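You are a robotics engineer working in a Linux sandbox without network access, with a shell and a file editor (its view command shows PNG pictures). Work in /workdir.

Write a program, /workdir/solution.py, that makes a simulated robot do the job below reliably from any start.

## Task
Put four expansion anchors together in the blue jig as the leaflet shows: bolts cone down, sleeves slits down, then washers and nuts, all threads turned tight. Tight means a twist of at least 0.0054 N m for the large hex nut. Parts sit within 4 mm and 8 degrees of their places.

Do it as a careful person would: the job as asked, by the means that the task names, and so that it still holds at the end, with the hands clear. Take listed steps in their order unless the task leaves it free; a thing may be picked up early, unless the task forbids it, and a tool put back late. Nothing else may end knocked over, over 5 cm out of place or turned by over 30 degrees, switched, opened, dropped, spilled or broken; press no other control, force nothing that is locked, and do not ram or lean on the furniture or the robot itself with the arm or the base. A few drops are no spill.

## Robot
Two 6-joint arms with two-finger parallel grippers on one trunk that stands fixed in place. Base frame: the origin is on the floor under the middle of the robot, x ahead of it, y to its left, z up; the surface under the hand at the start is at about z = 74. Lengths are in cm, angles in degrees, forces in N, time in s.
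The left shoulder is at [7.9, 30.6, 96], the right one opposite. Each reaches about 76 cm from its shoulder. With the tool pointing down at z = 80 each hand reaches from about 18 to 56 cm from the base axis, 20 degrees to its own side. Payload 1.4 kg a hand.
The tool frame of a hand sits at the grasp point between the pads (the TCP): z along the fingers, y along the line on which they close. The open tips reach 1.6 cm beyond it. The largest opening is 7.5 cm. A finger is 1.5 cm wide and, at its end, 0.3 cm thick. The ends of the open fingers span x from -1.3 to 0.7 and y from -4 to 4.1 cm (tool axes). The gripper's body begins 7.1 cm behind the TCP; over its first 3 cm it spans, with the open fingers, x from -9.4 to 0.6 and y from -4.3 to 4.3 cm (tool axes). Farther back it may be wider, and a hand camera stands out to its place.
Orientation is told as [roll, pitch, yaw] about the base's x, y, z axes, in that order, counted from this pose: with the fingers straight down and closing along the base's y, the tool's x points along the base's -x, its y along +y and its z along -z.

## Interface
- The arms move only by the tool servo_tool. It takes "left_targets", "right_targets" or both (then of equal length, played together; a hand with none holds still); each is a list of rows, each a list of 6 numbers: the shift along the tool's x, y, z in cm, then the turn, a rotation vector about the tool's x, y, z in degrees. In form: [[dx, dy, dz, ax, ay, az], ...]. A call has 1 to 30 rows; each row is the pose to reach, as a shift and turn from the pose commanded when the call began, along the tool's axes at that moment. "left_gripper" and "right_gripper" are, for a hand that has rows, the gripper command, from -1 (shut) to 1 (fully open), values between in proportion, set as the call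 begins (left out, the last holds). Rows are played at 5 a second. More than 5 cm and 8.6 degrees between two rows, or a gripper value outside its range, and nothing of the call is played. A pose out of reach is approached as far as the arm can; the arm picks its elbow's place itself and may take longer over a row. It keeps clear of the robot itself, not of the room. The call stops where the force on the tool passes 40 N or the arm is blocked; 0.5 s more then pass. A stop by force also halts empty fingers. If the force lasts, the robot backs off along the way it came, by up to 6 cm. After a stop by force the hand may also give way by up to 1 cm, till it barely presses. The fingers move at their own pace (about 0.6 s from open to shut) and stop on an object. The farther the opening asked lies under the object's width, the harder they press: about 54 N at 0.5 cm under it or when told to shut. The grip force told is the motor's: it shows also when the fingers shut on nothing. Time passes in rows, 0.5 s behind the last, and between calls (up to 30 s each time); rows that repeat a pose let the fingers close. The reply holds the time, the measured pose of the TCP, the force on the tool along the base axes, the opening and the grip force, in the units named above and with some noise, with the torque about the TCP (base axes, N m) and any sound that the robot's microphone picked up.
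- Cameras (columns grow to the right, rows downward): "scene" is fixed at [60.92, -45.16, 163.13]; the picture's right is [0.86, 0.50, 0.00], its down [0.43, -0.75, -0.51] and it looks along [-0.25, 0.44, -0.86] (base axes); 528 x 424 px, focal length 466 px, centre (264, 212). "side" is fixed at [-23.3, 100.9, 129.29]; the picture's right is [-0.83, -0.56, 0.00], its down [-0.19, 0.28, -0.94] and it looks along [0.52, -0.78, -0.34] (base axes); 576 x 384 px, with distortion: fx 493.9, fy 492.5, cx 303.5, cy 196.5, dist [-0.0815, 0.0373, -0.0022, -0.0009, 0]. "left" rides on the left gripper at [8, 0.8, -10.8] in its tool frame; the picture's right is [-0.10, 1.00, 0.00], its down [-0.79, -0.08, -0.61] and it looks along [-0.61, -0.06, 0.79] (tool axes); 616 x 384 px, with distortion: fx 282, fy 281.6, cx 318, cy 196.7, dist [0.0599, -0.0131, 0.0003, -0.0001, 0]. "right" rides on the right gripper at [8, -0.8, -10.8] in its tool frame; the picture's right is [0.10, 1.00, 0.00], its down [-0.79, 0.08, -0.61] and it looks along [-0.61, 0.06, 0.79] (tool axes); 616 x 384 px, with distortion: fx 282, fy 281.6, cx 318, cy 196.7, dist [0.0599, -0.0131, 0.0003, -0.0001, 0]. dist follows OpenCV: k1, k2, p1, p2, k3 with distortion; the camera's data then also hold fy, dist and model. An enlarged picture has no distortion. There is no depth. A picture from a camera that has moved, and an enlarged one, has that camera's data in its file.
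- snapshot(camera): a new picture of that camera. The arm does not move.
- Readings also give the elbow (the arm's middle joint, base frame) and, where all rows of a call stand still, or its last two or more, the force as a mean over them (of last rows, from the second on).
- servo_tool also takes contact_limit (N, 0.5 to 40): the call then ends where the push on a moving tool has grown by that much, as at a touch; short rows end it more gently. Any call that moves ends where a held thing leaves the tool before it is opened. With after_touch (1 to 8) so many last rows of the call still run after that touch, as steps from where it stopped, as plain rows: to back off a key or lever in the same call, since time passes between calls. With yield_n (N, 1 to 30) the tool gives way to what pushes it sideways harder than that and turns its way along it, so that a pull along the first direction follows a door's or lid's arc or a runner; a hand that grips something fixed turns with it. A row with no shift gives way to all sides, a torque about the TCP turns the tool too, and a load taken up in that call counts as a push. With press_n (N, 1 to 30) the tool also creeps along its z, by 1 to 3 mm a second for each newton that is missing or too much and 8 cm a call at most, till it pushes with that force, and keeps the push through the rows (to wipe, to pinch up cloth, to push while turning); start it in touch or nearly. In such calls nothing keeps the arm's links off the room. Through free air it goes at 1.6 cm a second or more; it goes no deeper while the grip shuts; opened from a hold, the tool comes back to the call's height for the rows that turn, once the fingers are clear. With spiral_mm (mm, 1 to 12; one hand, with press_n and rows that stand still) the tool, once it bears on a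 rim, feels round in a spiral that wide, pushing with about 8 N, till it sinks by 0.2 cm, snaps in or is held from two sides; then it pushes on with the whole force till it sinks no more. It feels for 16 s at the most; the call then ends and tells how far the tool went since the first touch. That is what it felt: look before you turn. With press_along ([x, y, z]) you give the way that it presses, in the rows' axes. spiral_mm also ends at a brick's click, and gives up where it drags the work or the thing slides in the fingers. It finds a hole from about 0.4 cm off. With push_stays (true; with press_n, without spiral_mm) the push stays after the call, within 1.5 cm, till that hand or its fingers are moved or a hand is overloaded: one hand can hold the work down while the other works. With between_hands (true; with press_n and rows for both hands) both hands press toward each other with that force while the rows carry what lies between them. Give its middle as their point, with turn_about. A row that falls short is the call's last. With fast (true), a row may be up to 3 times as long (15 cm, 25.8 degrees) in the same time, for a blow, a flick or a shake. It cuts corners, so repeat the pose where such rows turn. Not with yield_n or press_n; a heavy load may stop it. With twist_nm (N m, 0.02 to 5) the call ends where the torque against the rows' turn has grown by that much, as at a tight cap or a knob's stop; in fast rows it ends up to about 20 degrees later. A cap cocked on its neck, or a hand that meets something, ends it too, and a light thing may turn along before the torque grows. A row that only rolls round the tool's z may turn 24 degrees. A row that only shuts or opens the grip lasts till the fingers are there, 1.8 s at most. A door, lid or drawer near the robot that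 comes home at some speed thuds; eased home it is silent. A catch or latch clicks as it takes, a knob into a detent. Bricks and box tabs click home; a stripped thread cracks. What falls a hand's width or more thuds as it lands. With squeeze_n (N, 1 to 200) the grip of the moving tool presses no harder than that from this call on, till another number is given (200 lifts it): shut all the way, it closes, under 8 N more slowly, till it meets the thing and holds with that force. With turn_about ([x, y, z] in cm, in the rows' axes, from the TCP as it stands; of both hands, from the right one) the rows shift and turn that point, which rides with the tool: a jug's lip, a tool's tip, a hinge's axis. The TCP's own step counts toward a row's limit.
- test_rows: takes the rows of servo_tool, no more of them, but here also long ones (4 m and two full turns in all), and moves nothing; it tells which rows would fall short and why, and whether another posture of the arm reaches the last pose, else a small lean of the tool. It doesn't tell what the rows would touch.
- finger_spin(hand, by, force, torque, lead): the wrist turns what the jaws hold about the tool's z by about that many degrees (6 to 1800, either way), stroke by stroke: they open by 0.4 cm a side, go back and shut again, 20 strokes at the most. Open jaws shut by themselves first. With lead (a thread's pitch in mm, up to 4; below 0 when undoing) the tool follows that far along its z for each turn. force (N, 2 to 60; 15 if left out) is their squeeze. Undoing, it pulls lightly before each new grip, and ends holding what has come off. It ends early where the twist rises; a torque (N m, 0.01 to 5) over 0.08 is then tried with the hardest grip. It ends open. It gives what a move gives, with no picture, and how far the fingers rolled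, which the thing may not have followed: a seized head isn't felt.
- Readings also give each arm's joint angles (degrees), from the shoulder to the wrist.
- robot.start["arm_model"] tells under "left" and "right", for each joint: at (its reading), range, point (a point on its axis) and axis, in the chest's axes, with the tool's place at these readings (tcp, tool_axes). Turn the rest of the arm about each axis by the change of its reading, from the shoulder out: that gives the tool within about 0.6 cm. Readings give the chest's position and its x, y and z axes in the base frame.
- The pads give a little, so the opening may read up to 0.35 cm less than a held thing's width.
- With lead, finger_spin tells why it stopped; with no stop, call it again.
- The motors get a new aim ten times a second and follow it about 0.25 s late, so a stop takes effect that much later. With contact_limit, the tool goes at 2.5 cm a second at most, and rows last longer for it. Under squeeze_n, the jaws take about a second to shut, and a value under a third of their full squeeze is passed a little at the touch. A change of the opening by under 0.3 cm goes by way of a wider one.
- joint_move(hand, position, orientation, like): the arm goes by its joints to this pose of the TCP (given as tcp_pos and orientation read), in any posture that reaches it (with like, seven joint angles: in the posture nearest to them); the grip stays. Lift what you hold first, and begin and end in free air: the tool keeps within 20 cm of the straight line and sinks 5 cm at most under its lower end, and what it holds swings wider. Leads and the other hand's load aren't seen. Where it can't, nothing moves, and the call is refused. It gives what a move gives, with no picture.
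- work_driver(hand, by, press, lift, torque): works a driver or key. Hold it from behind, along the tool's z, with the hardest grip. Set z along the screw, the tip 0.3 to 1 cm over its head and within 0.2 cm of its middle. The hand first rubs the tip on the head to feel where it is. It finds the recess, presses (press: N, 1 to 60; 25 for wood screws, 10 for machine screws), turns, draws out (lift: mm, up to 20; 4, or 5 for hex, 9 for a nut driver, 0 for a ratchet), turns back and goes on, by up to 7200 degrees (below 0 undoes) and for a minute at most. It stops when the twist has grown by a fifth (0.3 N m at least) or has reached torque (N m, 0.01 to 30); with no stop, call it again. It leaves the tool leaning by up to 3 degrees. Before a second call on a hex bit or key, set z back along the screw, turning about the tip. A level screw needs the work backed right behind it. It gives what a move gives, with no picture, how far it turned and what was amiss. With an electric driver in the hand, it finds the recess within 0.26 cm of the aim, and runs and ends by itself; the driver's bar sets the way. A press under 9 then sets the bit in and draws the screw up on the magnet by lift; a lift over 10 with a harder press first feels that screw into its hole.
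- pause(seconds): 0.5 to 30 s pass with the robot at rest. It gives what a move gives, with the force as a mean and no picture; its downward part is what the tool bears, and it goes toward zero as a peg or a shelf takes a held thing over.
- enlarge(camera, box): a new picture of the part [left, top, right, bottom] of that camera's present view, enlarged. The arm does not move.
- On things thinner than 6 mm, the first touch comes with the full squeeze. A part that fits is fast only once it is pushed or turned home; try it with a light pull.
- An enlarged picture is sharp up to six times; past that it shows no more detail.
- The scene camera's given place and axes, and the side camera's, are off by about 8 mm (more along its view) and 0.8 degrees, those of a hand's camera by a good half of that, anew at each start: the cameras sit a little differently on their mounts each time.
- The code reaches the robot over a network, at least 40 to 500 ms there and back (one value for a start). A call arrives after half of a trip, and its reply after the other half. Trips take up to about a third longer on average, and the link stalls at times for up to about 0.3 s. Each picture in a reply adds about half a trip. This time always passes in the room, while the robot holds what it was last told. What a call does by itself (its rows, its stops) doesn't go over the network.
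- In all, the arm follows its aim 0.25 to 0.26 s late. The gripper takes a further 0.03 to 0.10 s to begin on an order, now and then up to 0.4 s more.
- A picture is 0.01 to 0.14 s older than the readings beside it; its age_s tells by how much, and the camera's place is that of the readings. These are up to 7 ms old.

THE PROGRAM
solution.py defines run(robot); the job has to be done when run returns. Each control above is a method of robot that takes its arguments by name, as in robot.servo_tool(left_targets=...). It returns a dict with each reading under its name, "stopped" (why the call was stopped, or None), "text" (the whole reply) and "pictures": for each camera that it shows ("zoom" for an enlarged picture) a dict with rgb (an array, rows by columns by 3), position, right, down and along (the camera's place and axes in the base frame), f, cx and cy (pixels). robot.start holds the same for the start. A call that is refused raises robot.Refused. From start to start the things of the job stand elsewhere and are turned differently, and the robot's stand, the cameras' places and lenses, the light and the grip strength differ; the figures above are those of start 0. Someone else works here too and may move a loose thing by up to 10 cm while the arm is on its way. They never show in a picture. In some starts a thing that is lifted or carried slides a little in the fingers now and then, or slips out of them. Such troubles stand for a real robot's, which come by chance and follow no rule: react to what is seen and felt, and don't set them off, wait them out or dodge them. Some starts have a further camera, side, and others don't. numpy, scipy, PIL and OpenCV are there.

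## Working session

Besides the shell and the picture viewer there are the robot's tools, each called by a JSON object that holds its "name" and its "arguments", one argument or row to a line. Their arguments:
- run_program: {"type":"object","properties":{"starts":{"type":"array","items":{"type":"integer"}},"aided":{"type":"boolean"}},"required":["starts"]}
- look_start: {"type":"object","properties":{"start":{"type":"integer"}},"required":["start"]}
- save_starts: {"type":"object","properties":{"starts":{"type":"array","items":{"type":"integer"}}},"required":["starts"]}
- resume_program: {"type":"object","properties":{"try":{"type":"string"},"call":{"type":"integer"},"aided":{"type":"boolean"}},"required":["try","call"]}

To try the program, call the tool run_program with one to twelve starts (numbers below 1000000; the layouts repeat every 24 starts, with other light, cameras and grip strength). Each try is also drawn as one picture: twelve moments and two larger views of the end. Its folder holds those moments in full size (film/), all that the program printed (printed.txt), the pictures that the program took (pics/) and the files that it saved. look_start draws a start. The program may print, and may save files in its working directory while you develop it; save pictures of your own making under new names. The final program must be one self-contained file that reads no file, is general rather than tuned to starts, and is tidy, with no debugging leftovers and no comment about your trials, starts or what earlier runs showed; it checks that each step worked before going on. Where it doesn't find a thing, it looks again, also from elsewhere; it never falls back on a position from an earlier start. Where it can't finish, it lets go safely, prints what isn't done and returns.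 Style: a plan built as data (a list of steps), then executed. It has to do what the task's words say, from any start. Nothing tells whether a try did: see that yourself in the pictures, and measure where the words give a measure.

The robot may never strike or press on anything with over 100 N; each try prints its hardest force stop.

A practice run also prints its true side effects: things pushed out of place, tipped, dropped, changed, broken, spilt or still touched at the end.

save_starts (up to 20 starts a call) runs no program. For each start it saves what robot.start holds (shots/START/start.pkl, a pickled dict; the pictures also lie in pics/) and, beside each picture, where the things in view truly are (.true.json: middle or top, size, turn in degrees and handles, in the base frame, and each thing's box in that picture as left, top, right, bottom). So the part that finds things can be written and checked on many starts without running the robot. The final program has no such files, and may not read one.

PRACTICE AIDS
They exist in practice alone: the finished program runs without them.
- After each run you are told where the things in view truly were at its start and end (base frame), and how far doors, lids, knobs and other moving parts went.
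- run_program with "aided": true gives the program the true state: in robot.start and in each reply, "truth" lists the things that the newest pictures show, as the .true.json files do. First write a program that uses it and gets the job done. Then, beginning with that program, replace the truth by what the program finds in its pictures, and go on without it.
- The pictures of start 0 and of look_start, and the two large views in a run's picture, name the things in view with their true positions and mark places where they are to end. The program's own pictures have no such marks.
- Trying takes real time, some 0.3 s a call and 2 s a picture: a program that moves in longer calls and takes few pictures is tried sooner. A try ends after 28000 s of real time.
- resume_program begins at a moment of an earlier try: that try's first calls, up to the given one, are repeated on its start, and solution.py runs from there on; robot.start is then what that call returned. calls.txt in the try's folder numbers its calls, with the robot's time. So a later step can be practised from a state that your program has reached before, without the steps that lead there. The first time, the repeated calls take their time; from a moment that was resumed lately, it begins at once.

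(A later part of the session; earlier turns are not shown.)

```bash
cd /workdir && ls dev/src && wc -l dev/src/*.py && cat dev/build.sh dev/part.py && cat dev/src/a_geom.py dev/src/b_view.py
```

```text
a_geom.py
b_view.py
c_shapes.py
d_arm.py
e_find.py
f_bench.py
g_plan.py
h_scout.py
i_fitter.py
j_run.py
x_dev.py
   125 dev/src/a_geom.py
   215 dev/src/b_view.py
   158 dev/src/c_shapes.py
   280 dev/src/d_arm.py
   184 dev/src/e_find.py
   163 dev/src/f_bench.py
   178 dev/src/g_plan.py
   240 dev/src/h_scout.py
   458 dev/src/i_fitter.py
    31 dev/src/j_run.py
   107 dev/src/x_dev.py
  2139 total
#!/bin/bash
cd /workdir/dev; cat src/[a-w]_*.py src/x_dev.py $1 > ../solution.py; python3 -m py_compile ../solution.py
def run(robot): steps(Fitter(Logged(robot)),0,3)
import copy
import functools
import itertools
import math
from dataclasses import dataclass

import cv2
import numpy as np
from scipy import ndimage as ndi
from scipy.optimize import least_squares
from scipy.spatial.transform import Rotation

# ---------------------------------------------------------------- sizes (cm)

TABLE = 74.0
JIG_LENGTH, JIG_WIDTH, JIG_HEIGHT = 26.0, 5.0, 3.4
JIG_TOP = TABLE + JIG_HEIGHT
HOLES = (-9.9, -3.3, 3.3, 9.9)
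NUT_FLATS, NUT_HEIGHT = 1.9, 1.0
PITCH = 0.175
TRAY_HALF = {"bolt tray": (10.05, 10.15), "sleeve tray": (10.0, 10.57)}
TRAY_FLOOR, TRAY_RIM = 0.4, 1.0
LEAFLET_HALF = 21.0
TIP = 1.6                       # the finger tips lie this far beyond the TCP
FULL_GAP = 7.5
UNSEEN = 0.15                   # the match granted to an edge that is out of view

X, Y, Z = np.eye(3)
DOWN = np.diag([-1.0, 1.0, -1.0])


class Trouble(Exception):
    """A step did not work."""


# ------------------------------------------------------------------ geometry

def rot(v):
    """Rotation matrix of a rotation vector in degrees."""
    return cv2.Rodrigues(np.radians(np.asarray(v, float)))[0]


def unrot(R):
    return Rotation.from_matrix(R).as_rotvec(degrees=True)


def frame(R=None, p=(0, 0, 0)):
    T = np.eye(4)
    T[:3, 3] = p
    if R is not None:
        T[:3, :3] = R
    return T


def inv(T):
    return frame(T[:3, :3].T, -T[:3, :3].T @ T[:3, 3])


def apply(T, points):
    return np.asarray(points, float) @ T[:3, :3].T + T[:3, 3]


def shifted(T, d):
    return frame(T[:3, :3], T[:3, 3] + d)


def flat(x, y, yaw=0.0, z=TABLE):
    """A level pose."""
    return frame(rot(Z * yaw), (x, y, z))


def yaw_of(T):
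    return bearing(T[:3, 0])


def turned(T, point, turn):
    """The pose T, turned by a rotation vector about a point."""
    R = rot(turn)
    return frame(R, point - R @ point) @ T


def nudge(x):
    """Pose of six numbers: a rotation vector, then a shift."""
    return frame(rot(x[:3]), x[3:6])


def unnudge(T):
    return np.r_[unrot(T[:3, :3]), T[:3, 3]]


def norm(v):
    return float(np.linalg.norm(v))


def unit(v):
    return v / np.linalg.norm(v, axis=-1, keepdims=True)


def bearing(v):
    return math.degrees(math.atan2(v[1], v[0]))


def level(degrees):
    """Horizontal unit vector with that bearing."""
    return rot(Z * degrees) @ X


def wrap(angle, period=360.0):
    return (angle + period / 2) % period - period / 2


def attitude(heading, lean=0.0):
    """Tool axes: the camera faces `heading`, the fingers lean that way from straight down."""
    return rot(Z * heading) @ rot(-Y * lean) @ DOWN


def between(A, B, share):
    turn = unrot(A[:3, :3].T @ B[:3, :3])
    return frame(A[:3, :3] @ rot(turn * share), A[:3, 3] + (B[:3, 3] - A[:3, 3]) * share)


def apart(A, B):
    """Distance and angle between two poses."""
    return norm(A[:3, 3] - B[:3, 3]), norm(unrot(A[:3, :3].T @ B[:3, :3]))



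# ------------------------------------------------------------------ pictures

class View:
    """A picture without distortion, the pose of its camera, and a mask of what is hidden."""

    def __init__(self, picture):
        self.rgb = np.asarray(picture["rgb"])
        axes = np.array([picture["right"], picture["down"], picture["along"]], float).T
        self.pose = self.told = frame(Rotation.from_matrix(axes).as_matrix(), picture["position"])
        self.focal = np.array([picture["f"], picture.get("fy", picture["f"])], float)
        self.centre = np.array([picture["cx"], picture["cy"]], float) - 0.5
        self.size = np.array(self.rgb.shape[1::-1])
        self.hidden = np.zeros(self.rgb.shape[:2], np.uint8)
        if np.any(picture.get("dist", 0)):
            K = np.vstack([np.c_[np.diag(self.focal), self.centre], Z])
            source, _ = cv2.initUndistortRectifyMap(K, np.array(picture["dist"], float), None, K,
                                                    self.size.tolist(), cv2.CV_32FC2)
            self.rgb = cv2.remap(self.rgb, source, None, cv2.INTER_CUBIC, borderMode=cv2.BORDER_REPLICATE)
            self.hidden[((source < 2) | (source > self.size - 3)).any(-1)] = 1
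        self.image = cv2.GaussianBlur(self.rgb.astype(np.float32), (0, 0), 0.8)

    @property
    def eye(self):
        return self.pose[:3, 3]

    def project(self, points):
        local = apply(inv(self.pose), points)
        return local[..., :2] / np.maximum(local[..., 2:], 0.5) * self.focal + self.centre

    def ray(self, pixels):
        xy = (np.asarray(pixels, float) - self.centre) / self.focal
        return unit(np.concatenate([xy, np.ones_like(xy[..., :1])], -1)) @ self.pose[:3, :3].T

    def on_level(self, pixels, z):
        ray = self.ray(pixels)
        return self.eye + ray * (z - self.eye[2]) / np.minimum(ray[..., 2:], -1e-3)

    def scale(self, point):
        """Pixels per cm at a point."""
        return self.focal[0] / max(apply(inv(self.pose), point)[2], 1.0)

    def sample(self, pixels, image=None):
        """Interpolated values at a two-dimensional array of pixels."""
        image = self.image if image is None else image
        return cv2.remap(image, pixels.astype(np.float32), None, cv2.INTER_LINEAR,
                         borderMode=cv2.BORDER_REPLICATE)

    def shows(self, pixels, margin=3):
        inside = ((pixels >= margin) & (pixels < self.size - margin)).all(-1)
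        at = np.clip(pixels, 0, self.size - 1).astype(int)
        return inside & (self.hidden[at[..., 1], at[..., 0]] == 0)

    def hide(self, points, margin=0.0):
        """Masks the convex hull of some points, grown by a margin in cm."""
        hull = cv2.convexHull(np.clip(self.project(points), -9000, 9000).astype(np.int32))
        cv2.fillConvexPoly(self.hidden, hull, 1)
        grow = int(2 * margin * min(self.scale(np.mean(points, 0)), self.focal[0] / 5))
        if grow:
            cv2.polylines(self.hidden, [hull], True, 1, grow)

    def without(self, hulls, margin):
        """A copy of the picture with some more things masked."""
        other = copy.copy(self)
        other.hidden = self.hidden.copy()
        for hull in hulls:
            other.hide(hull, margin)
        return other

    def tint(self):
        """For each pixel, how much bluer than red and how green it is, whatever the light."""
        red, green, blue = np.moveaxis(np.log(self.image + 8), -1, 0)
        return np.dstack([blue - red, green - (red + blue) / 2])

    def blueness(self):
        """A copy of the picture in which only the outlines of blue things show."""
        other = copy.copy(self)
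        other.image = np.repeat(np.clip(self.tint()[..., :1], -0.2, 0.55) * 80, 3, -1)
        return other

    def edge_maps(self, blur):
        """How much each pixel looks like an edge, for twelve directions of the edge's normal."""
        image = cv2.GaussianBlur(self.image, (0, 0), 0.5 * blur)
        dx, dy = (cv2.Sobel(image, cv2.CV_32F, *order) * math.sqrt(blur) / 8 for order in ((1, 0), (0, 1)))
        xx, xy, yy = (dx * dx).sum(-1), (dx * dy).sum(-1), (dy * dy).sum(-1)
        maps = []
        for angle in np.arange(12) * np.pi / 12:
            c, s = math.cos(angle), math.sin(angle)
            across = np.maximum(c * c * xx + 2 * c * s * xy + s * s * yy, 0)
            along, across = np.sqrt(np.maximum(xx + yy - across, 0)), np.sqrt(across)
            edge = np.maximum(across - 1.5 * along, 0) / (across + 5)
            edge[self.hidden > 0] = UNSEEN
            edge[[0, -1]] = edge[:, [0, -1]] = UNSEEN
            maps.append(cv2.GaussianBlur(edge, (0, 0), 0.5 * blur))
        return np.array(maps)


def segment(a, b, count):
    """Points on a straight edge, each with the edge's direction."""
    a, b = np.array(a, float), np.array(b, float)
    share = (np.arange(count)[:, None] + 0.5) / count
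    return np.hstack([a + (b - a) * share, np.tile(unit(b - a), (count, 1))])


def ring(radius, z, count, x=0.0):
    angle = np.arange(count) * 2 * np.pi / count
    c, s, o = np.cos(angle), np.sin(angle), np.zeros(count)
    return np.stack([x + radius * c, radius * s, z + o, -s, c, o], 1)


def outline(view, shape, T, everywhere=False):
    """The visible edge points of a shape at pose T: own coordinates, pixels and normals."""
    edges = shape(apply(inv(T), view.eye))
    points = edges[:, :3]
    pixels = view.project(apply(T, points))
    along = view.project(apply(T, points + 0.01 * edges[:, 3:])) - pixels
    normals = unit(along[:, ::-1] * [1, -1] + 1e-9)
    seen = view.shows(pixels) | everywhere
    return points[seen], pixels[seen], normals[seen]


def grid(step, *reaches):
    """Shifts at that spacing along some vectors, either way and as far as each is long."""
    shifts = np.zeros((1, 3))
    for reach in reaches:
        count = round(norm(reach) / step)
        shifts = (shifts[:, None] + np.linspace(-1, 1, 2 * count + 1)[:, None] * reach).reshape(-1, 3)
    return shifts


def match(view, maps, shape, T, shifts):
    """How well a shape's outline lies on edges, for each shift of it from the pose T."""
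    points, _, normals = outline(view, shape, T, everywhere=True)
    bins = np.round(np.arctan2(normals[:, 1], normals[:, 0]) / np.pi * 12).astype(np.int32) % 12
    local = apply(inv(view.pose) @ T, points).astype(np.float32).T
    moves = (shifts @ view.pose[:3, :3]).astype(np.float32).T[:, :, None]
    depth = np.maximum(local[2] + moves[2], 1.0)
    column, row = (np.clip((local[k] + moves[k]) / depth * float(view.focal[k]) + float(view.centre[k] + 0.5),
                           0, view.size[k] - 1).astype(np.int32) for k in (0, 1))
    return maps[bins, row, column].mean(1)


def search(view, shape, poses, step, *reaches):
    """The best match among some poses, each shifted over a grid: its score and pose."""
    maps = view.edge_maps(max(1.0, step * view.scale(poses[0][:3, 3])))
    shifts, best = grid(step, *reaches), (-1.0, None)
    for T in poses:
        scores = match(view, maps, shape, T, shifts)
        if scores.max() > best[0]:
            best = float(scores.max()), shifted(T, shifts[scores.argmax()])
    return best


def nearest_edges(view, pixels, normals, reach):
    """Offset along each normal to the best colour edge, and that edge's strength."""
    steps = np.arange(-reach - 1, reach + 1.01, 0.5)
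    colours = view.sample(pixels[:, None] + normals[:, None] * steps[:, None])
    slope = np.linalg.norm(colours[:, 2:] - colours[:, :-2], axis=-1)
    steps = steps[2:-2]
    before, here, after = slope[:, :-2], slope[:, 1:-1], slope[:, 2:]
    peak = (here >= before) & (here >= after)
    best = np.argmax(peak * np.sqrt(here) * (1 - 0.6 * (steps / reach) ** 2), 1)
    row = np.arange(len(pixels))
    a, b, c = before[row, best], here[row, best], after[row, best]
    fine = np.clip(0.5 * (a - c) / np.minimum(a - 2 * b + c, -1e-6), -0.5, 0.5)
    return steps[best] + 0.5 * fine, b * peak[row, best]


class Fit:
    """A shape laid onto the edges in pictures.

    `spread` is the doubt in the guess: three turns, then three shifts, in the shape's own
    axes, or a root of their covariance. `score` is the share of the outline that lies on an
    edge, `count` the number of outline points in view.
    """

    def __init__(self, views, shape, guess, spread, reaches=(5, 4, 3, 2, 2), start=None):
        views = views if isinstance(views, list) else [views]
        root = np.diag(spread) if np.ndim(spread) == 1 else np.asarray(spread)
        self.pose, self.score, self.count = guess if start is None else start, 0.0, 0
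        self.covariance = root @ root.T
        weights = np.linalg.pinv(root) @ unnudge(inv(guess) @ self.pose)
        self.pose = guess @ nudge(root @ weights)
        for reach in reaches:
            rows, misses, strengths = [], [], []
            for view in views:
                points, pixels, normals = outline(view, shape, self.pose)
                if len(points) < 4:
                    continue
                grain = max(1.0, view.scale(apply(self.pose, points.mean(0))) / 35)
                offsets, strength = nearest_edges(view, pixels, normals, reach * grain)
                moved = [view.project(apply(guess @ nudge(root @ (weights + 0.01 * e)), points))
                         for e in np.eye(len(weights))]
                rows.append(np.stack([((m - pixels) * normals).sum(1) for m in moved], 1) / 0.01 / grain)
                misses.append(offsets / grain)
                strengths.append(strength)
            if not rows:
                return
            J, miss, strength = np.vstack(rows), np.concatenate(misses), np.concatenate(strengths)
            trust = np.clip((strength - 1.5) / 6, 0, 1)
            step = np.zeros(len(weights))
            for width in reach * np.array([1.0, 0.5, 0.3, 0.2, 0.2]):
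                w = trust / (1 + ((miss - J @ step) / width) ** 2) ** 2
                normal = J.T @ (J * w[:, None]) + np.eye(len(weights))
                step = np.linalg.solve(normal, J.T @ (w * miss) - weights)
            weights = weights + step
            self.pose = guess @ nudge(root @ weights)
            self.covariance = root @ np.linalg.inv(normal) @ root.T
            self.score = float(np.mean((abs(miss - J @ step) < 0.9) & (strength > 3)))
            self.count = len(miss)

    @property
    def place(self):
        return self.pose[:3, 3]
```

```bash
cd /workdir && cat dev/src/c_shapes.py dev/src/d_arm.py
```

```text
# -------------------------------------------------------------------- shapes
# A shape maps the eye's place in its own axes to the edges that show from there.

def finger_shape(gap):
    def shape(eye):
        edges = []
        for side in (-1, 1):
            def at(x, out, z):
                return x, side * (gap / 2 + out), z
            edges += [segment(at(0.48, 0.08, 1.625), at(0.48, 0.16, 1.625), 3),
                      segment(at(0.48, 0.35, 1.35), at(0.48, 0.783, -1.06), 20)[:-1],
                      segment(at(0.48, 0.783, -1.06), at(0.48, 2.047, -4.06), 20)[1:]]
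            if side * eye[1] < gap / 2 - 0.3:
                edges += [segment(at(0.18, 0.006, TIP), at(-0.75, 0.006, TIP), 8)[:-1],
                          segment(at(-0.75, 0.006, TIP), at(-3.26, 0.082, -1.4), 20)[1:]]
        return np.vstack(edges)
    return shape


def gripper_hulls(gap):
    """Convex pieces of the gripper, in tool axes."""
    cuts = ((1.63, -0.75, 0.3), (-1.06, -3.0, 0.78), (-7.1, -8.0, 3.35))
    hulls = [list(itertools.product((-9.4, 0.7), (-7.5, 7.5), (-6.0, -9.0)))]
    for side in (-1, 1):
        for pair in (cuts[:2], cuts[1:]):
            hulls.append([(x, side * (gap / 2 + out), z) for z, far, thick in pair
                          for x in (0.48, far) for out in (0, thick)])
    return [np.array(hull) for hull in hulls]


def jig_shape(empty=range(4)):
    """The jig, from the middle of its top, with the holes that are empty."""
    a, b, h = JIG_LENGTH / 2, JIG_WIDTH / 2, -JIG_HEIGHT

    def shape(eye):
        edges = []
        for s in (-1, 1):
            edges += [segment((-a, s * b, 0), (a, s * b, 0), 60),
                      segment((s * a, -b, 0), (s * a, b, 0), 16)]
            if s * eye[1] > b + 2:
                edges.append(segment((-a, s * b, h), (a, s * b, h), 30))
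            if s * eye[0] > a + 2:
                edges.append(segment((s * a, -b, h), (s * a, b, h), 8))
            for t in (-1, 1):
                if (t * eye[0] > a) != (s * eye[1] > b):
                    edges.append(segment((t * a, s * b, 0), (t * a, s * b, h), 8))
        for k in empty:
            rim = ring(0.88, -0.2, 24, HOLES[k])
            sight = eye - rim[:, :3]
            outward = (rim[:, :3] - (HOLES[k], 0, -0.2)) / 0.88
            edges.append(rim[(sight * outward).sum(1) < 0.8 * sight[:, 2]])
        return np.vstack(edges)
    return shape


def tray_shape(name):
    """A tray's silhouette, from the middle of its underside."""
    a, b = TRAY_HALF[name]

    def shape(eye):
        edges = []
        for s in (-1, 1):
            z = 0 if s * eye[0] > a else TRAY_RIM
            edges.append(segment((s * a, 1.3 - b, z), (s * a, b - 1.3, z), 40))
            z = 0 if s * eye[1] > b else TRAY_RIM
            edges.append(segment((1.3 - a, s * b, z), (a - 1.3, s * b, z), 40))
        return np.vstack(edges)
    return shape


def lathe(profile, rings, density=6):
    """A turned part. `profile` is its closed section as (radius, height), counter-clockwise;
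    `rings` are the corners of it that show as lines."""
    profile = np.array(profile, float)
    section = np.zeros((2400, 300), np.uint8)
    cv2.fillPoly(section, [np.round(profile * 200 + [0, 200]).astype(np.int32)], 1)
    section[:, 0] = section[:, 1]
    section = cv2.erode(section, np.ones((3, 3), np.uint8))
    lines = np.vstack([ring(r, z, int(5 * density)) for r, z in rings])
    steps = np.geomspace(0.03, 10, 45)[:, None, None]

    def shape(eye):
        edges, away, side = [lines], math.hypot(*eye[:2]), math.atan2(eye[1], eye[0])
        for (r0, z0), (r1, z1) in zip(profile, profile[1:]):
            facing = (r0 + (r1 - r0) / max(z1 - z0, 1e-6) * (eye[2] - z0)) / away
            if z1 - z0 > 0.2 and abs(facing) < 1:
                for angle in (side - math.acos(facing), side + math.acos(facing)):
                    c, s = math.cos(angle), math.sin(angle)
                    seen = (z1 - z0) * away / norm(eye - (0, 0, z0))
                    edges.append(segment((r0 * c, r0 * s, z0), (r1 * c, r1 * s, z1),
                                         math.ceil(density * seen)))
        edges = np.vstack(edges)
        way = edges[:, :3] + steps * unit(eye - edges[:, :3])
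        rows = np.clip(way[..., 2] * 200 + 200.5, 0, 2399).astype(int)
        columns = np.clip(np.hypot(way[..., 0], way[..., 1]) * 200 + 0.5, 0, 299).astype(int)
        return edges[~section[rows, columns].any(0)]
    return shape


BOLT = lathe([(0, 0), (0.78, 0), (0.78, 0.12), (0.545, 2.0), (0.545, 5.45), (0.575, 5.46), (0.58, 8.6),
              (0.6, 8.7), (0.45, 9), (0, 9)], [(0.78, 0), (0.575, 5.46), (0.45, 9)])
SLEEVE = lathe([(0.65, 0), (0.8, 0), (0.8, 6.6), (0.65, 6.6)], [(0.8, 0), (0.8, 6.6), (0.65, 6.6)])
WASHER = lathe([(0.65, 0), (1.2, 0), (1.2, 0.25), (0.65, 0.25)], [(1.2, 0), (1.2, 0.25), (0.65, 0.25)])


def nut_shape(eye):
    """The nut, from the middle of its underside, with two flats facing along y."""
    turns = np.arange(6) * 60.0
    corners = np.array([level(turn) for turn in turns]) * NUT_FLATS / math.sqrt(3)
    faces = [eye @ level(turn + 30) > NUT_FLATS / 2 for turn in turns]
    top = Z * NUT_HEIGHT
    edges = [ring(0.91, NUT_HEIGHT, 30), ring(0.645, NUT_HEIGHT, 18), ring(0.525, NUT_HEIGHT - 0.08, 18)]
    for k in range(6):
        a, b = corners[k], corners[(k + 1) % 6]
        for corner in (a, b):
            edges.append(segment(corner + top - 0.1 * Z, (a + b) / 2 + top - 0.01 * Z, 4))
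            if faces[k]:
                edges.append(segment(corner + 0.1 * Z, (a + b) / 2 + 0.01 * Z, 3))
        if faces[k] != faces[k - 1]:
            edges.append(segment(a + 0.1 * Z, a + top - 0.1 * Z, 3))
    return np.vstack(edges)


def above(shape, z):
    """The part of a shape that lies above a height."""
    def part(eye):
        edges = shape(eye)
        return edges[edges[:, 2] > z]
    return part


def drum(radius, bottom, top):
    """Points that enclose a cylinder."""
    return np.vstack([ring(radius * 1.04, z, 12)[:, :3] for z in (bottom, top)])


def box_corners(a, b, bottom, top):
    return np.array(list(itertools.product((-a, a), (-b, b), (bottom, top))))


@dataclass
class Kind:
    """A kind of part. Its origin is the middle of the end that goes down."""
    shape: object
    length: float
    radius: float
    width: float        # where the fingers hold it
    seat: float         # height of its origin over the jig's top, once fitted
    hover: float        # height at which it is aimed at its place
    squeeze: float


KINDS = {"bolt": Kind(BOLT, 9.0, 0.78, 1.1, -2.6, 1.5, 200),
         "sleeve": Kind(SLEEVE, 6.6, 0.8, 1.6, -1.43, 2.0, 200),
         "washer": Kind(WASHER, 0.25, 1.2, 2.4, 5.17, 3.0, 15),
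         "nut": Kind(nut_shape, NUT_HEIGHT, 1.1, NUT_FLATS, 5.42, 3.0, 200)}
BOLT_TIP = KINDS["bolt"].seat + KINDS["bolt"].length

# ---------------------------------------------------------------------- arms

JOINTS = [0, 1, 3, 4, 5, 6]
MOUNTS = {"left": nudge(np.array([-28.42, -31.36, 91.76, 7.984, 0.784, -10.70])),
          "right": nudge(np.array([-30.555, -27.713, 81.09, 7.984, -0.79, -10.737]))}
# Doubt in an arm's model: joint zeros, joint sag, the stand's turn and shift, the camera's turn
# about the finger tips.
ARM_DOUBT = np.array([2.5] * 6 + [0.3, 0.3, 0.6] + [0.4, 0.4, 0.1, 0.3, 0.3, 0.3] + [0.25] * 3)


def angle_about(axis, a, b):
    a, b = a - axis * (a @ axis), b - axis * (b @ axis)
    return math.degrees(math.atan2(np.cross(a, b) @ axis, a @ b))


class Arm:
    """One arm. All poses are true ones: the readings, corrected by what the camera has shown."""

    def __init__(self, robot, side):
        self.robot, self.side = robot, side
        self.sign = 1 if side == "left" else -1
        model = robot.start["arm_model"][side]
        chest = np.array(robot.start["chest position"])
        self.at = np.array(model["at"])[JOINTS]
        self.range = np.array(model["range"])[JOINTS]
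        self.axes = unit(np.array(model["axis"])[JOINTS])
        self.points = np.array(model["point"])[JOINTS] + chest
        self.home = frame(Rotation.from_matrix(np.array(model["tool_axes"]).T).as_matrix(),
                          model["tcp"] + chest)
        self.wrist = self.points[5] + self.axes[5] * ((self.points[4] - self.points[5]) @ self.axes[5])
        self.errors = np.zeros(len(ARM_DOUBT))
        self.mount = self.seat = MOUNTS[side]
        self.lens = self.wood = None
        self.sightings = []
        self.load = None            # the part in the fingers, with its pose in tool axes
        self.resting = False
        self.take(robot.start)
        self.aim, self.lag = self.told, np.zeros(3)

    # -- readings

    def take(self, reply):
        def get(name):
            return np.array(reply[f"{self.side}_{name}"], float)
        turn = Rotation.from_euler("xyz", get("orientation"), degrees=True).as_matrix()
        self.told = frame(turn @ DOWN, get("tcp_pos"))
        self.joints = get("joint angles")[JOINTS]
        self.gap = float(get("finger_gap"))
        self.text = reply["text"]

    @property
    def tool(self):
        return self.correction(self.joints) @ self.told

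    @property
    def place(self):
        return self.tool[:3, 3]

    @property
    def base(self):
        return self.points[0]

    # -- kinematics

    def chain(self, joints):
        """The joints' axes and points, and the tool's pose."""
        T, axes, points = np.eye(4), [], []
        for axis, point, angle in zip(self.axes, self.points, joints - self.at):
            axes.append(T[:3, :3] @ axis)
            points.append(apply(T, point))
            R = rot(axis * angle)
            T = T @ frame(R, point - R @ point)
        return np.array(axes), np.array(points), T @ self.home

    def correction(self, joints, errors=None, chain=None):
        """What carries the tool from where it is read to where it is."""
        errors = self.errors if errors is None else errors
        axes, points, tool = chain or self.chain(joints)
        weights = ((points[2], 12.0), (points[3], 10.0), (apply(tool, (-4.4, 0, -12)), 12.0))
        offsets = errors[:6].copy()
        for k in range(3):
            load = sum(newton * np.cross(axes[k + 1], at - points[k + 1])[2] for at, newton in weights[k:])
            offsets[k + 1] -= errors[6 + k] * load / 100
        T = frame(p=points[0]) @ nudge(errors[9:15]) @ frame(p=-points[0])
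        for axis, point, angle in zip(axes, points, offsets):
            R = rot(axis * angle)
            T = T @ frame(R, point - R @ point)
        return T

    def solve(self, T):
        """The joint angles of a pose as it is read, or None if it is too far."""
        a, p = self.axes, self.points
        motion = T @ inv(self.home)
        wrist = apply(motion, self.wrist)
        swing = angle_about(a[0], self.wrist - p[0], wrist - p[0])
        back = rot(-a[0] * swing)
        wrist, R = p[0] + back @ (wrist - p[0]), back @ motion[:3, :3]
        side = math.degrees(math.asin(np.clip(R @ a[5] @ a[1], -1, 1)) - math.asin(a[5] @ a[1]))
        side *= np.sign(np.cross(a[4], a[5]) @ a[1])
        pitch = angle_about(a[1], rot(a[4] * side) @ a[5], R @ a[5])
        roll = angle_about(a[5], a[4], rot(-a[4] * side) @ rot(-a[1] * pitch) @ R @ a[4])
        span = wrist - rot(a[1] * pitch) @ (self.wrist - p[3]) - p[1]
        upper, fore = p[2] - p[1], p[3] - p[2]
        bend = (span @ span - upper @ upper - fore @ fore) / (2 * norm(upper) * norm(fore))
        if abs(bend) > 1:
            return None
        elbow = math.degrees(math.acos(bend)) - angle_about(a[1], upper, fore)
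        shoulder = angle_about(a[1], upper + rot(a[1] * elbow) @ fore, span)
        return wrap(self.at + [swing, shoulder, elbow, pitch - shoulder - elbow, side, roll])

    def posture(self, T, rounds=3):
        """The joint readings and the read pose that put the tool at T, or None."""
        joints, told = self.solve(T), T
        for _ in range(rounds):
            if joints is None:
                return None
            told = inv(self.correction(joints)) @ T
            joints = self.solve(told)
        return None if joints is None else (joints, told)

    def ease(self, T):
        """Degrees to spare in the joints at T; below zero where the arm should not go."""
        found = self.posture(T, 1)
        if found is None:
            return -90.0
        joints = found[0]
        spare = min((joints - self.range[:, 0]).min(), (self.range[:, 1] - joints).min(), joints[2] - 30)
        corners = apply(T, [(9, 0, -11), (-9, 0, -9), (-4.4, 0, -17), (-4.4, 7, -9), (-4.4, -7, -9)])
        room = np.maximum(corners[:, 0] - 16, corners[:, 2] - 108).min()
        return min(spare, 5 * room + 5) if room > 0 else 5 * room

    # -- moving

    def play(self, poses, gap=None, **options):
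        """Runs through true poses. Tells whether the last was reached without a stop."""
        aims = []
        for T in poses:
            found = self.posture(T)
            aims.append(shifted(found[1] if found else inv(self.correction(self.joints)) @ T, self.lag))
        rows, last = [], self.aim
        for aim in aims:
            far, turn = apart(last, aim)
            count = math.ceil(max(far / 4.8, turn / 8.4, 1e-6))
            rows += [between(last, aim, (k + 1) / count) for k in range(count)]
            last = aim
        self.resting = False
        if gap is not None:
            options.update(self.opening(gap))
        size = math.ceil(len(rows) / math.ceil(len(rows) / 30))
        for first in range(0, len(rows), size):
            part = rows[first:first + size]
            steps = [np.roll(unnudge(inv(self.aim) @ T), 3).tolist() for T in part]
            reply = self.robot.servo_tool(**{f"{self.side}_targets": steps}, **options)
            self.take(reply)
            self.aim = part[-1]
            if reply["stopped"] or "out of reach" in reply["text"]:
                self.resume()
                return False
        return True

    def resume(self):
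        """Takes up from where the arm stands, after a move that it has ended by itself."""
        self.aim, self.lag = self.told, np.zeros(3)

    def line(self, T, step=2.5, rest=1, **options):
        """Moves straight to T, at `step` cm a row."""
        start = self.correction(self.joints) @ shifted(self.aim, -self.lag)
        far, turn = apart(start, T)
        count = math.ceil(max(far / step, turn / 8, 1e-6))
        return self.play([between(start, T, (k + 1) / count) for k in range(count)] + [T] * rest, **options)

    def sweep(self, T):
        """Poses from here to T, evenly in the joints."""
        found = self.posture(T)
        if found is None:
            raise Trouble(f"the {self.side} hand does not reach {np.round(T[:3, 3], 1)}")
        fine = []
        for share in np.linspace(0, 1, 61):
            joints = self.joints + (found[0] - self.joints) * share
            chain = self.chain(joints)
            fine.append(self.correction(joints, chain=chain) @ chain[2])
        poses = [self.tool]
        for way, after in zip(fine[1:], fine[2:]):
            far, turn = apart(poses[-1], after)
            if far > 3.5 or turn > 8:
                poses.append(way)
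        return poses + [T]

    def settle(self, T, point=(0, 0, TIP), within=0.08, tries=4):
        """Brings a point of the tool to where it lies at T, against the joints' friction."""
        for _ in range(tries):
            miss = apply(T, point) - apply(self.tool, point)
            if norm(miss * [1, 1, 0.6]) < within:
                break
            self.lag = np.clip(self.lag + 0.85 * miss, -1.0, 1.0)
            self.play([T])

    def grip(self, gap, **options):
        """Sets the fingers, with the arm holding still."""
        options.update(self.opening(gap))
        self.take(self.robot.servo_tool(**{f"{self.side}_targets": [[0.0] * 6] * 4}, **options))

    def opening(self, gap):
        return {f"{self.side}_gripper": float(np.clip(2 * gap / FULL_GAP - 1, -1, 1))}

    # -- looking

    def look(self, points=None, margin=0.0):
        """A picture from the hand: all of it, or enlarged to some points with a margin in cm."""
        if points is None:
            view = View(self.robot.snapshot(camera=self.side)["pictures"][self.side])
            self.lens = view.focal, view.centre, view.size
        else:
            focal, centre, size = self.lens
            local = apply(inv(self.tool @ self.mount), np.atleast_2d(points))
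            pixels = local[:, :2] / np.maximum(local[:, 2:], 1) * focal + centre
            half = np.ptp(pixels, axis=0) / 2 + margin * focal / max(local[:, 2].mean(), 1)
            half = size * np.clip((half / size).max(), 1 / 12, 1 / 2)
            middle = np.clip((pixels.min(0) + pixels.max(0)) / 2, half, size - half)
            box = np.round(np.r_[middle - half, middle + half]).astype(int).tolist()
            view = View(self.robot.enlarge(camera=self.side, box=box)["pictures"]["zoom"])
        view.joints = self.joints
        self.locate(view)
        for hull in gripper_hulls(self.gap):
            view.hide(apply(view.tool, hull), 0.15 if points is None else 0.06)
        return view

    def locate(self, view):
        """Gives a picture the true poses of its camera and of the tool."""
        view.read = view.told @ inv(MOUNTS[self.side])
        view.tool = self.correction(view.joints) @ view.read
        view.pose = view.tool @ self.mount

    def find_fingers(self):
        """Measures how the camera sits on the hand, from the fingers' outline."""
        wide = self.look()
        views = [wide, self.look(apply(self.tool, (0, 0, 0.3)), 3.25)]
        for view in views:
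            view.pose, view.hidden[:] = MOUNTS[self.side], 0
        shape = finger_shape(self.gap)
        start = search(wide, shape, [np.eye(4)], 0.12, 1.6 * X, 1.6 * Y, 1.6 * Z)[1]
        for some in (views[:1], views):
            fit = Fit(some, shape, np.eye(4), [0.2, 0.2, 0.2, 0.4, 0.4, 0.4], start=start)
            start = fit.pose
        self.seat = self.mount = inv(fit.pose) @ MOUNTS[self.side]
        return fit.score

    def note(self, view, thing, fit):
        """Keeps a sighting of a thing for the calibration."""
        jitter = np.diag(np.array([0.08, 0.08, 0.12, 0.05, 0.05, 0.03]) ** 2)
        weigh = np.linalg.inv(np.linalg.cholesky(fit.covariance + jitter))
        self.sightings.append((view.joints, view.read, thing, inv(view.pose) @ fit.pose, weigh))

    def calibrate(self, turn, shift):
        """Fits the arm's model to its sightings, and the level poses of the things sighted.

        These are in doubt by `turn` and `shift`. Returns their new poses and the typical miss.
        """
        things = list(dict.fromkeys(sighting[2] for sighting in self.sightings))
        chains = [self.chain(sighting[0]) for sighting in self.sightings]
        count, tips = len(ARM_DOUBT), frame(p=(0, 0, TIP))

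        def unpack(x):
            errors = x[:count] * ARM_DOUBT
            poses = {thing: thing.pose @ flat(w[0] * shift, w[1] * shift, w[2] * turn, 0)
                     for thing, w in zip(things, x[count:].reshape(-1, 3))}
            return errors, tips @ frame(rot(errors[15:])) @ inv(tips) @ self.seat, poses

        def misses(x):
            errors, mount, poses = unpack(x)
            return np.concatenate([x] + [
                weigh @ unnudge(inv(self.correction(joints, errors, chain) @ read @ mount @ seen) @ poses[thing])
                for chain, (joints, read, thing, seen, weigh) in zip(chains, self.sightings)])

        start = np.r_[self.errors / ARM_DOUBT, np.zeros(3 * len(things))]
        result = least_squares(misses, start, loss="soft_l1", f_scale=2.0, ftol=1e-4)
        self.errors, self.mount, poses = unpack(result.x)
        return poses, abs(result.fun[len(start):]).reshape(-1, 6).max(1)
```

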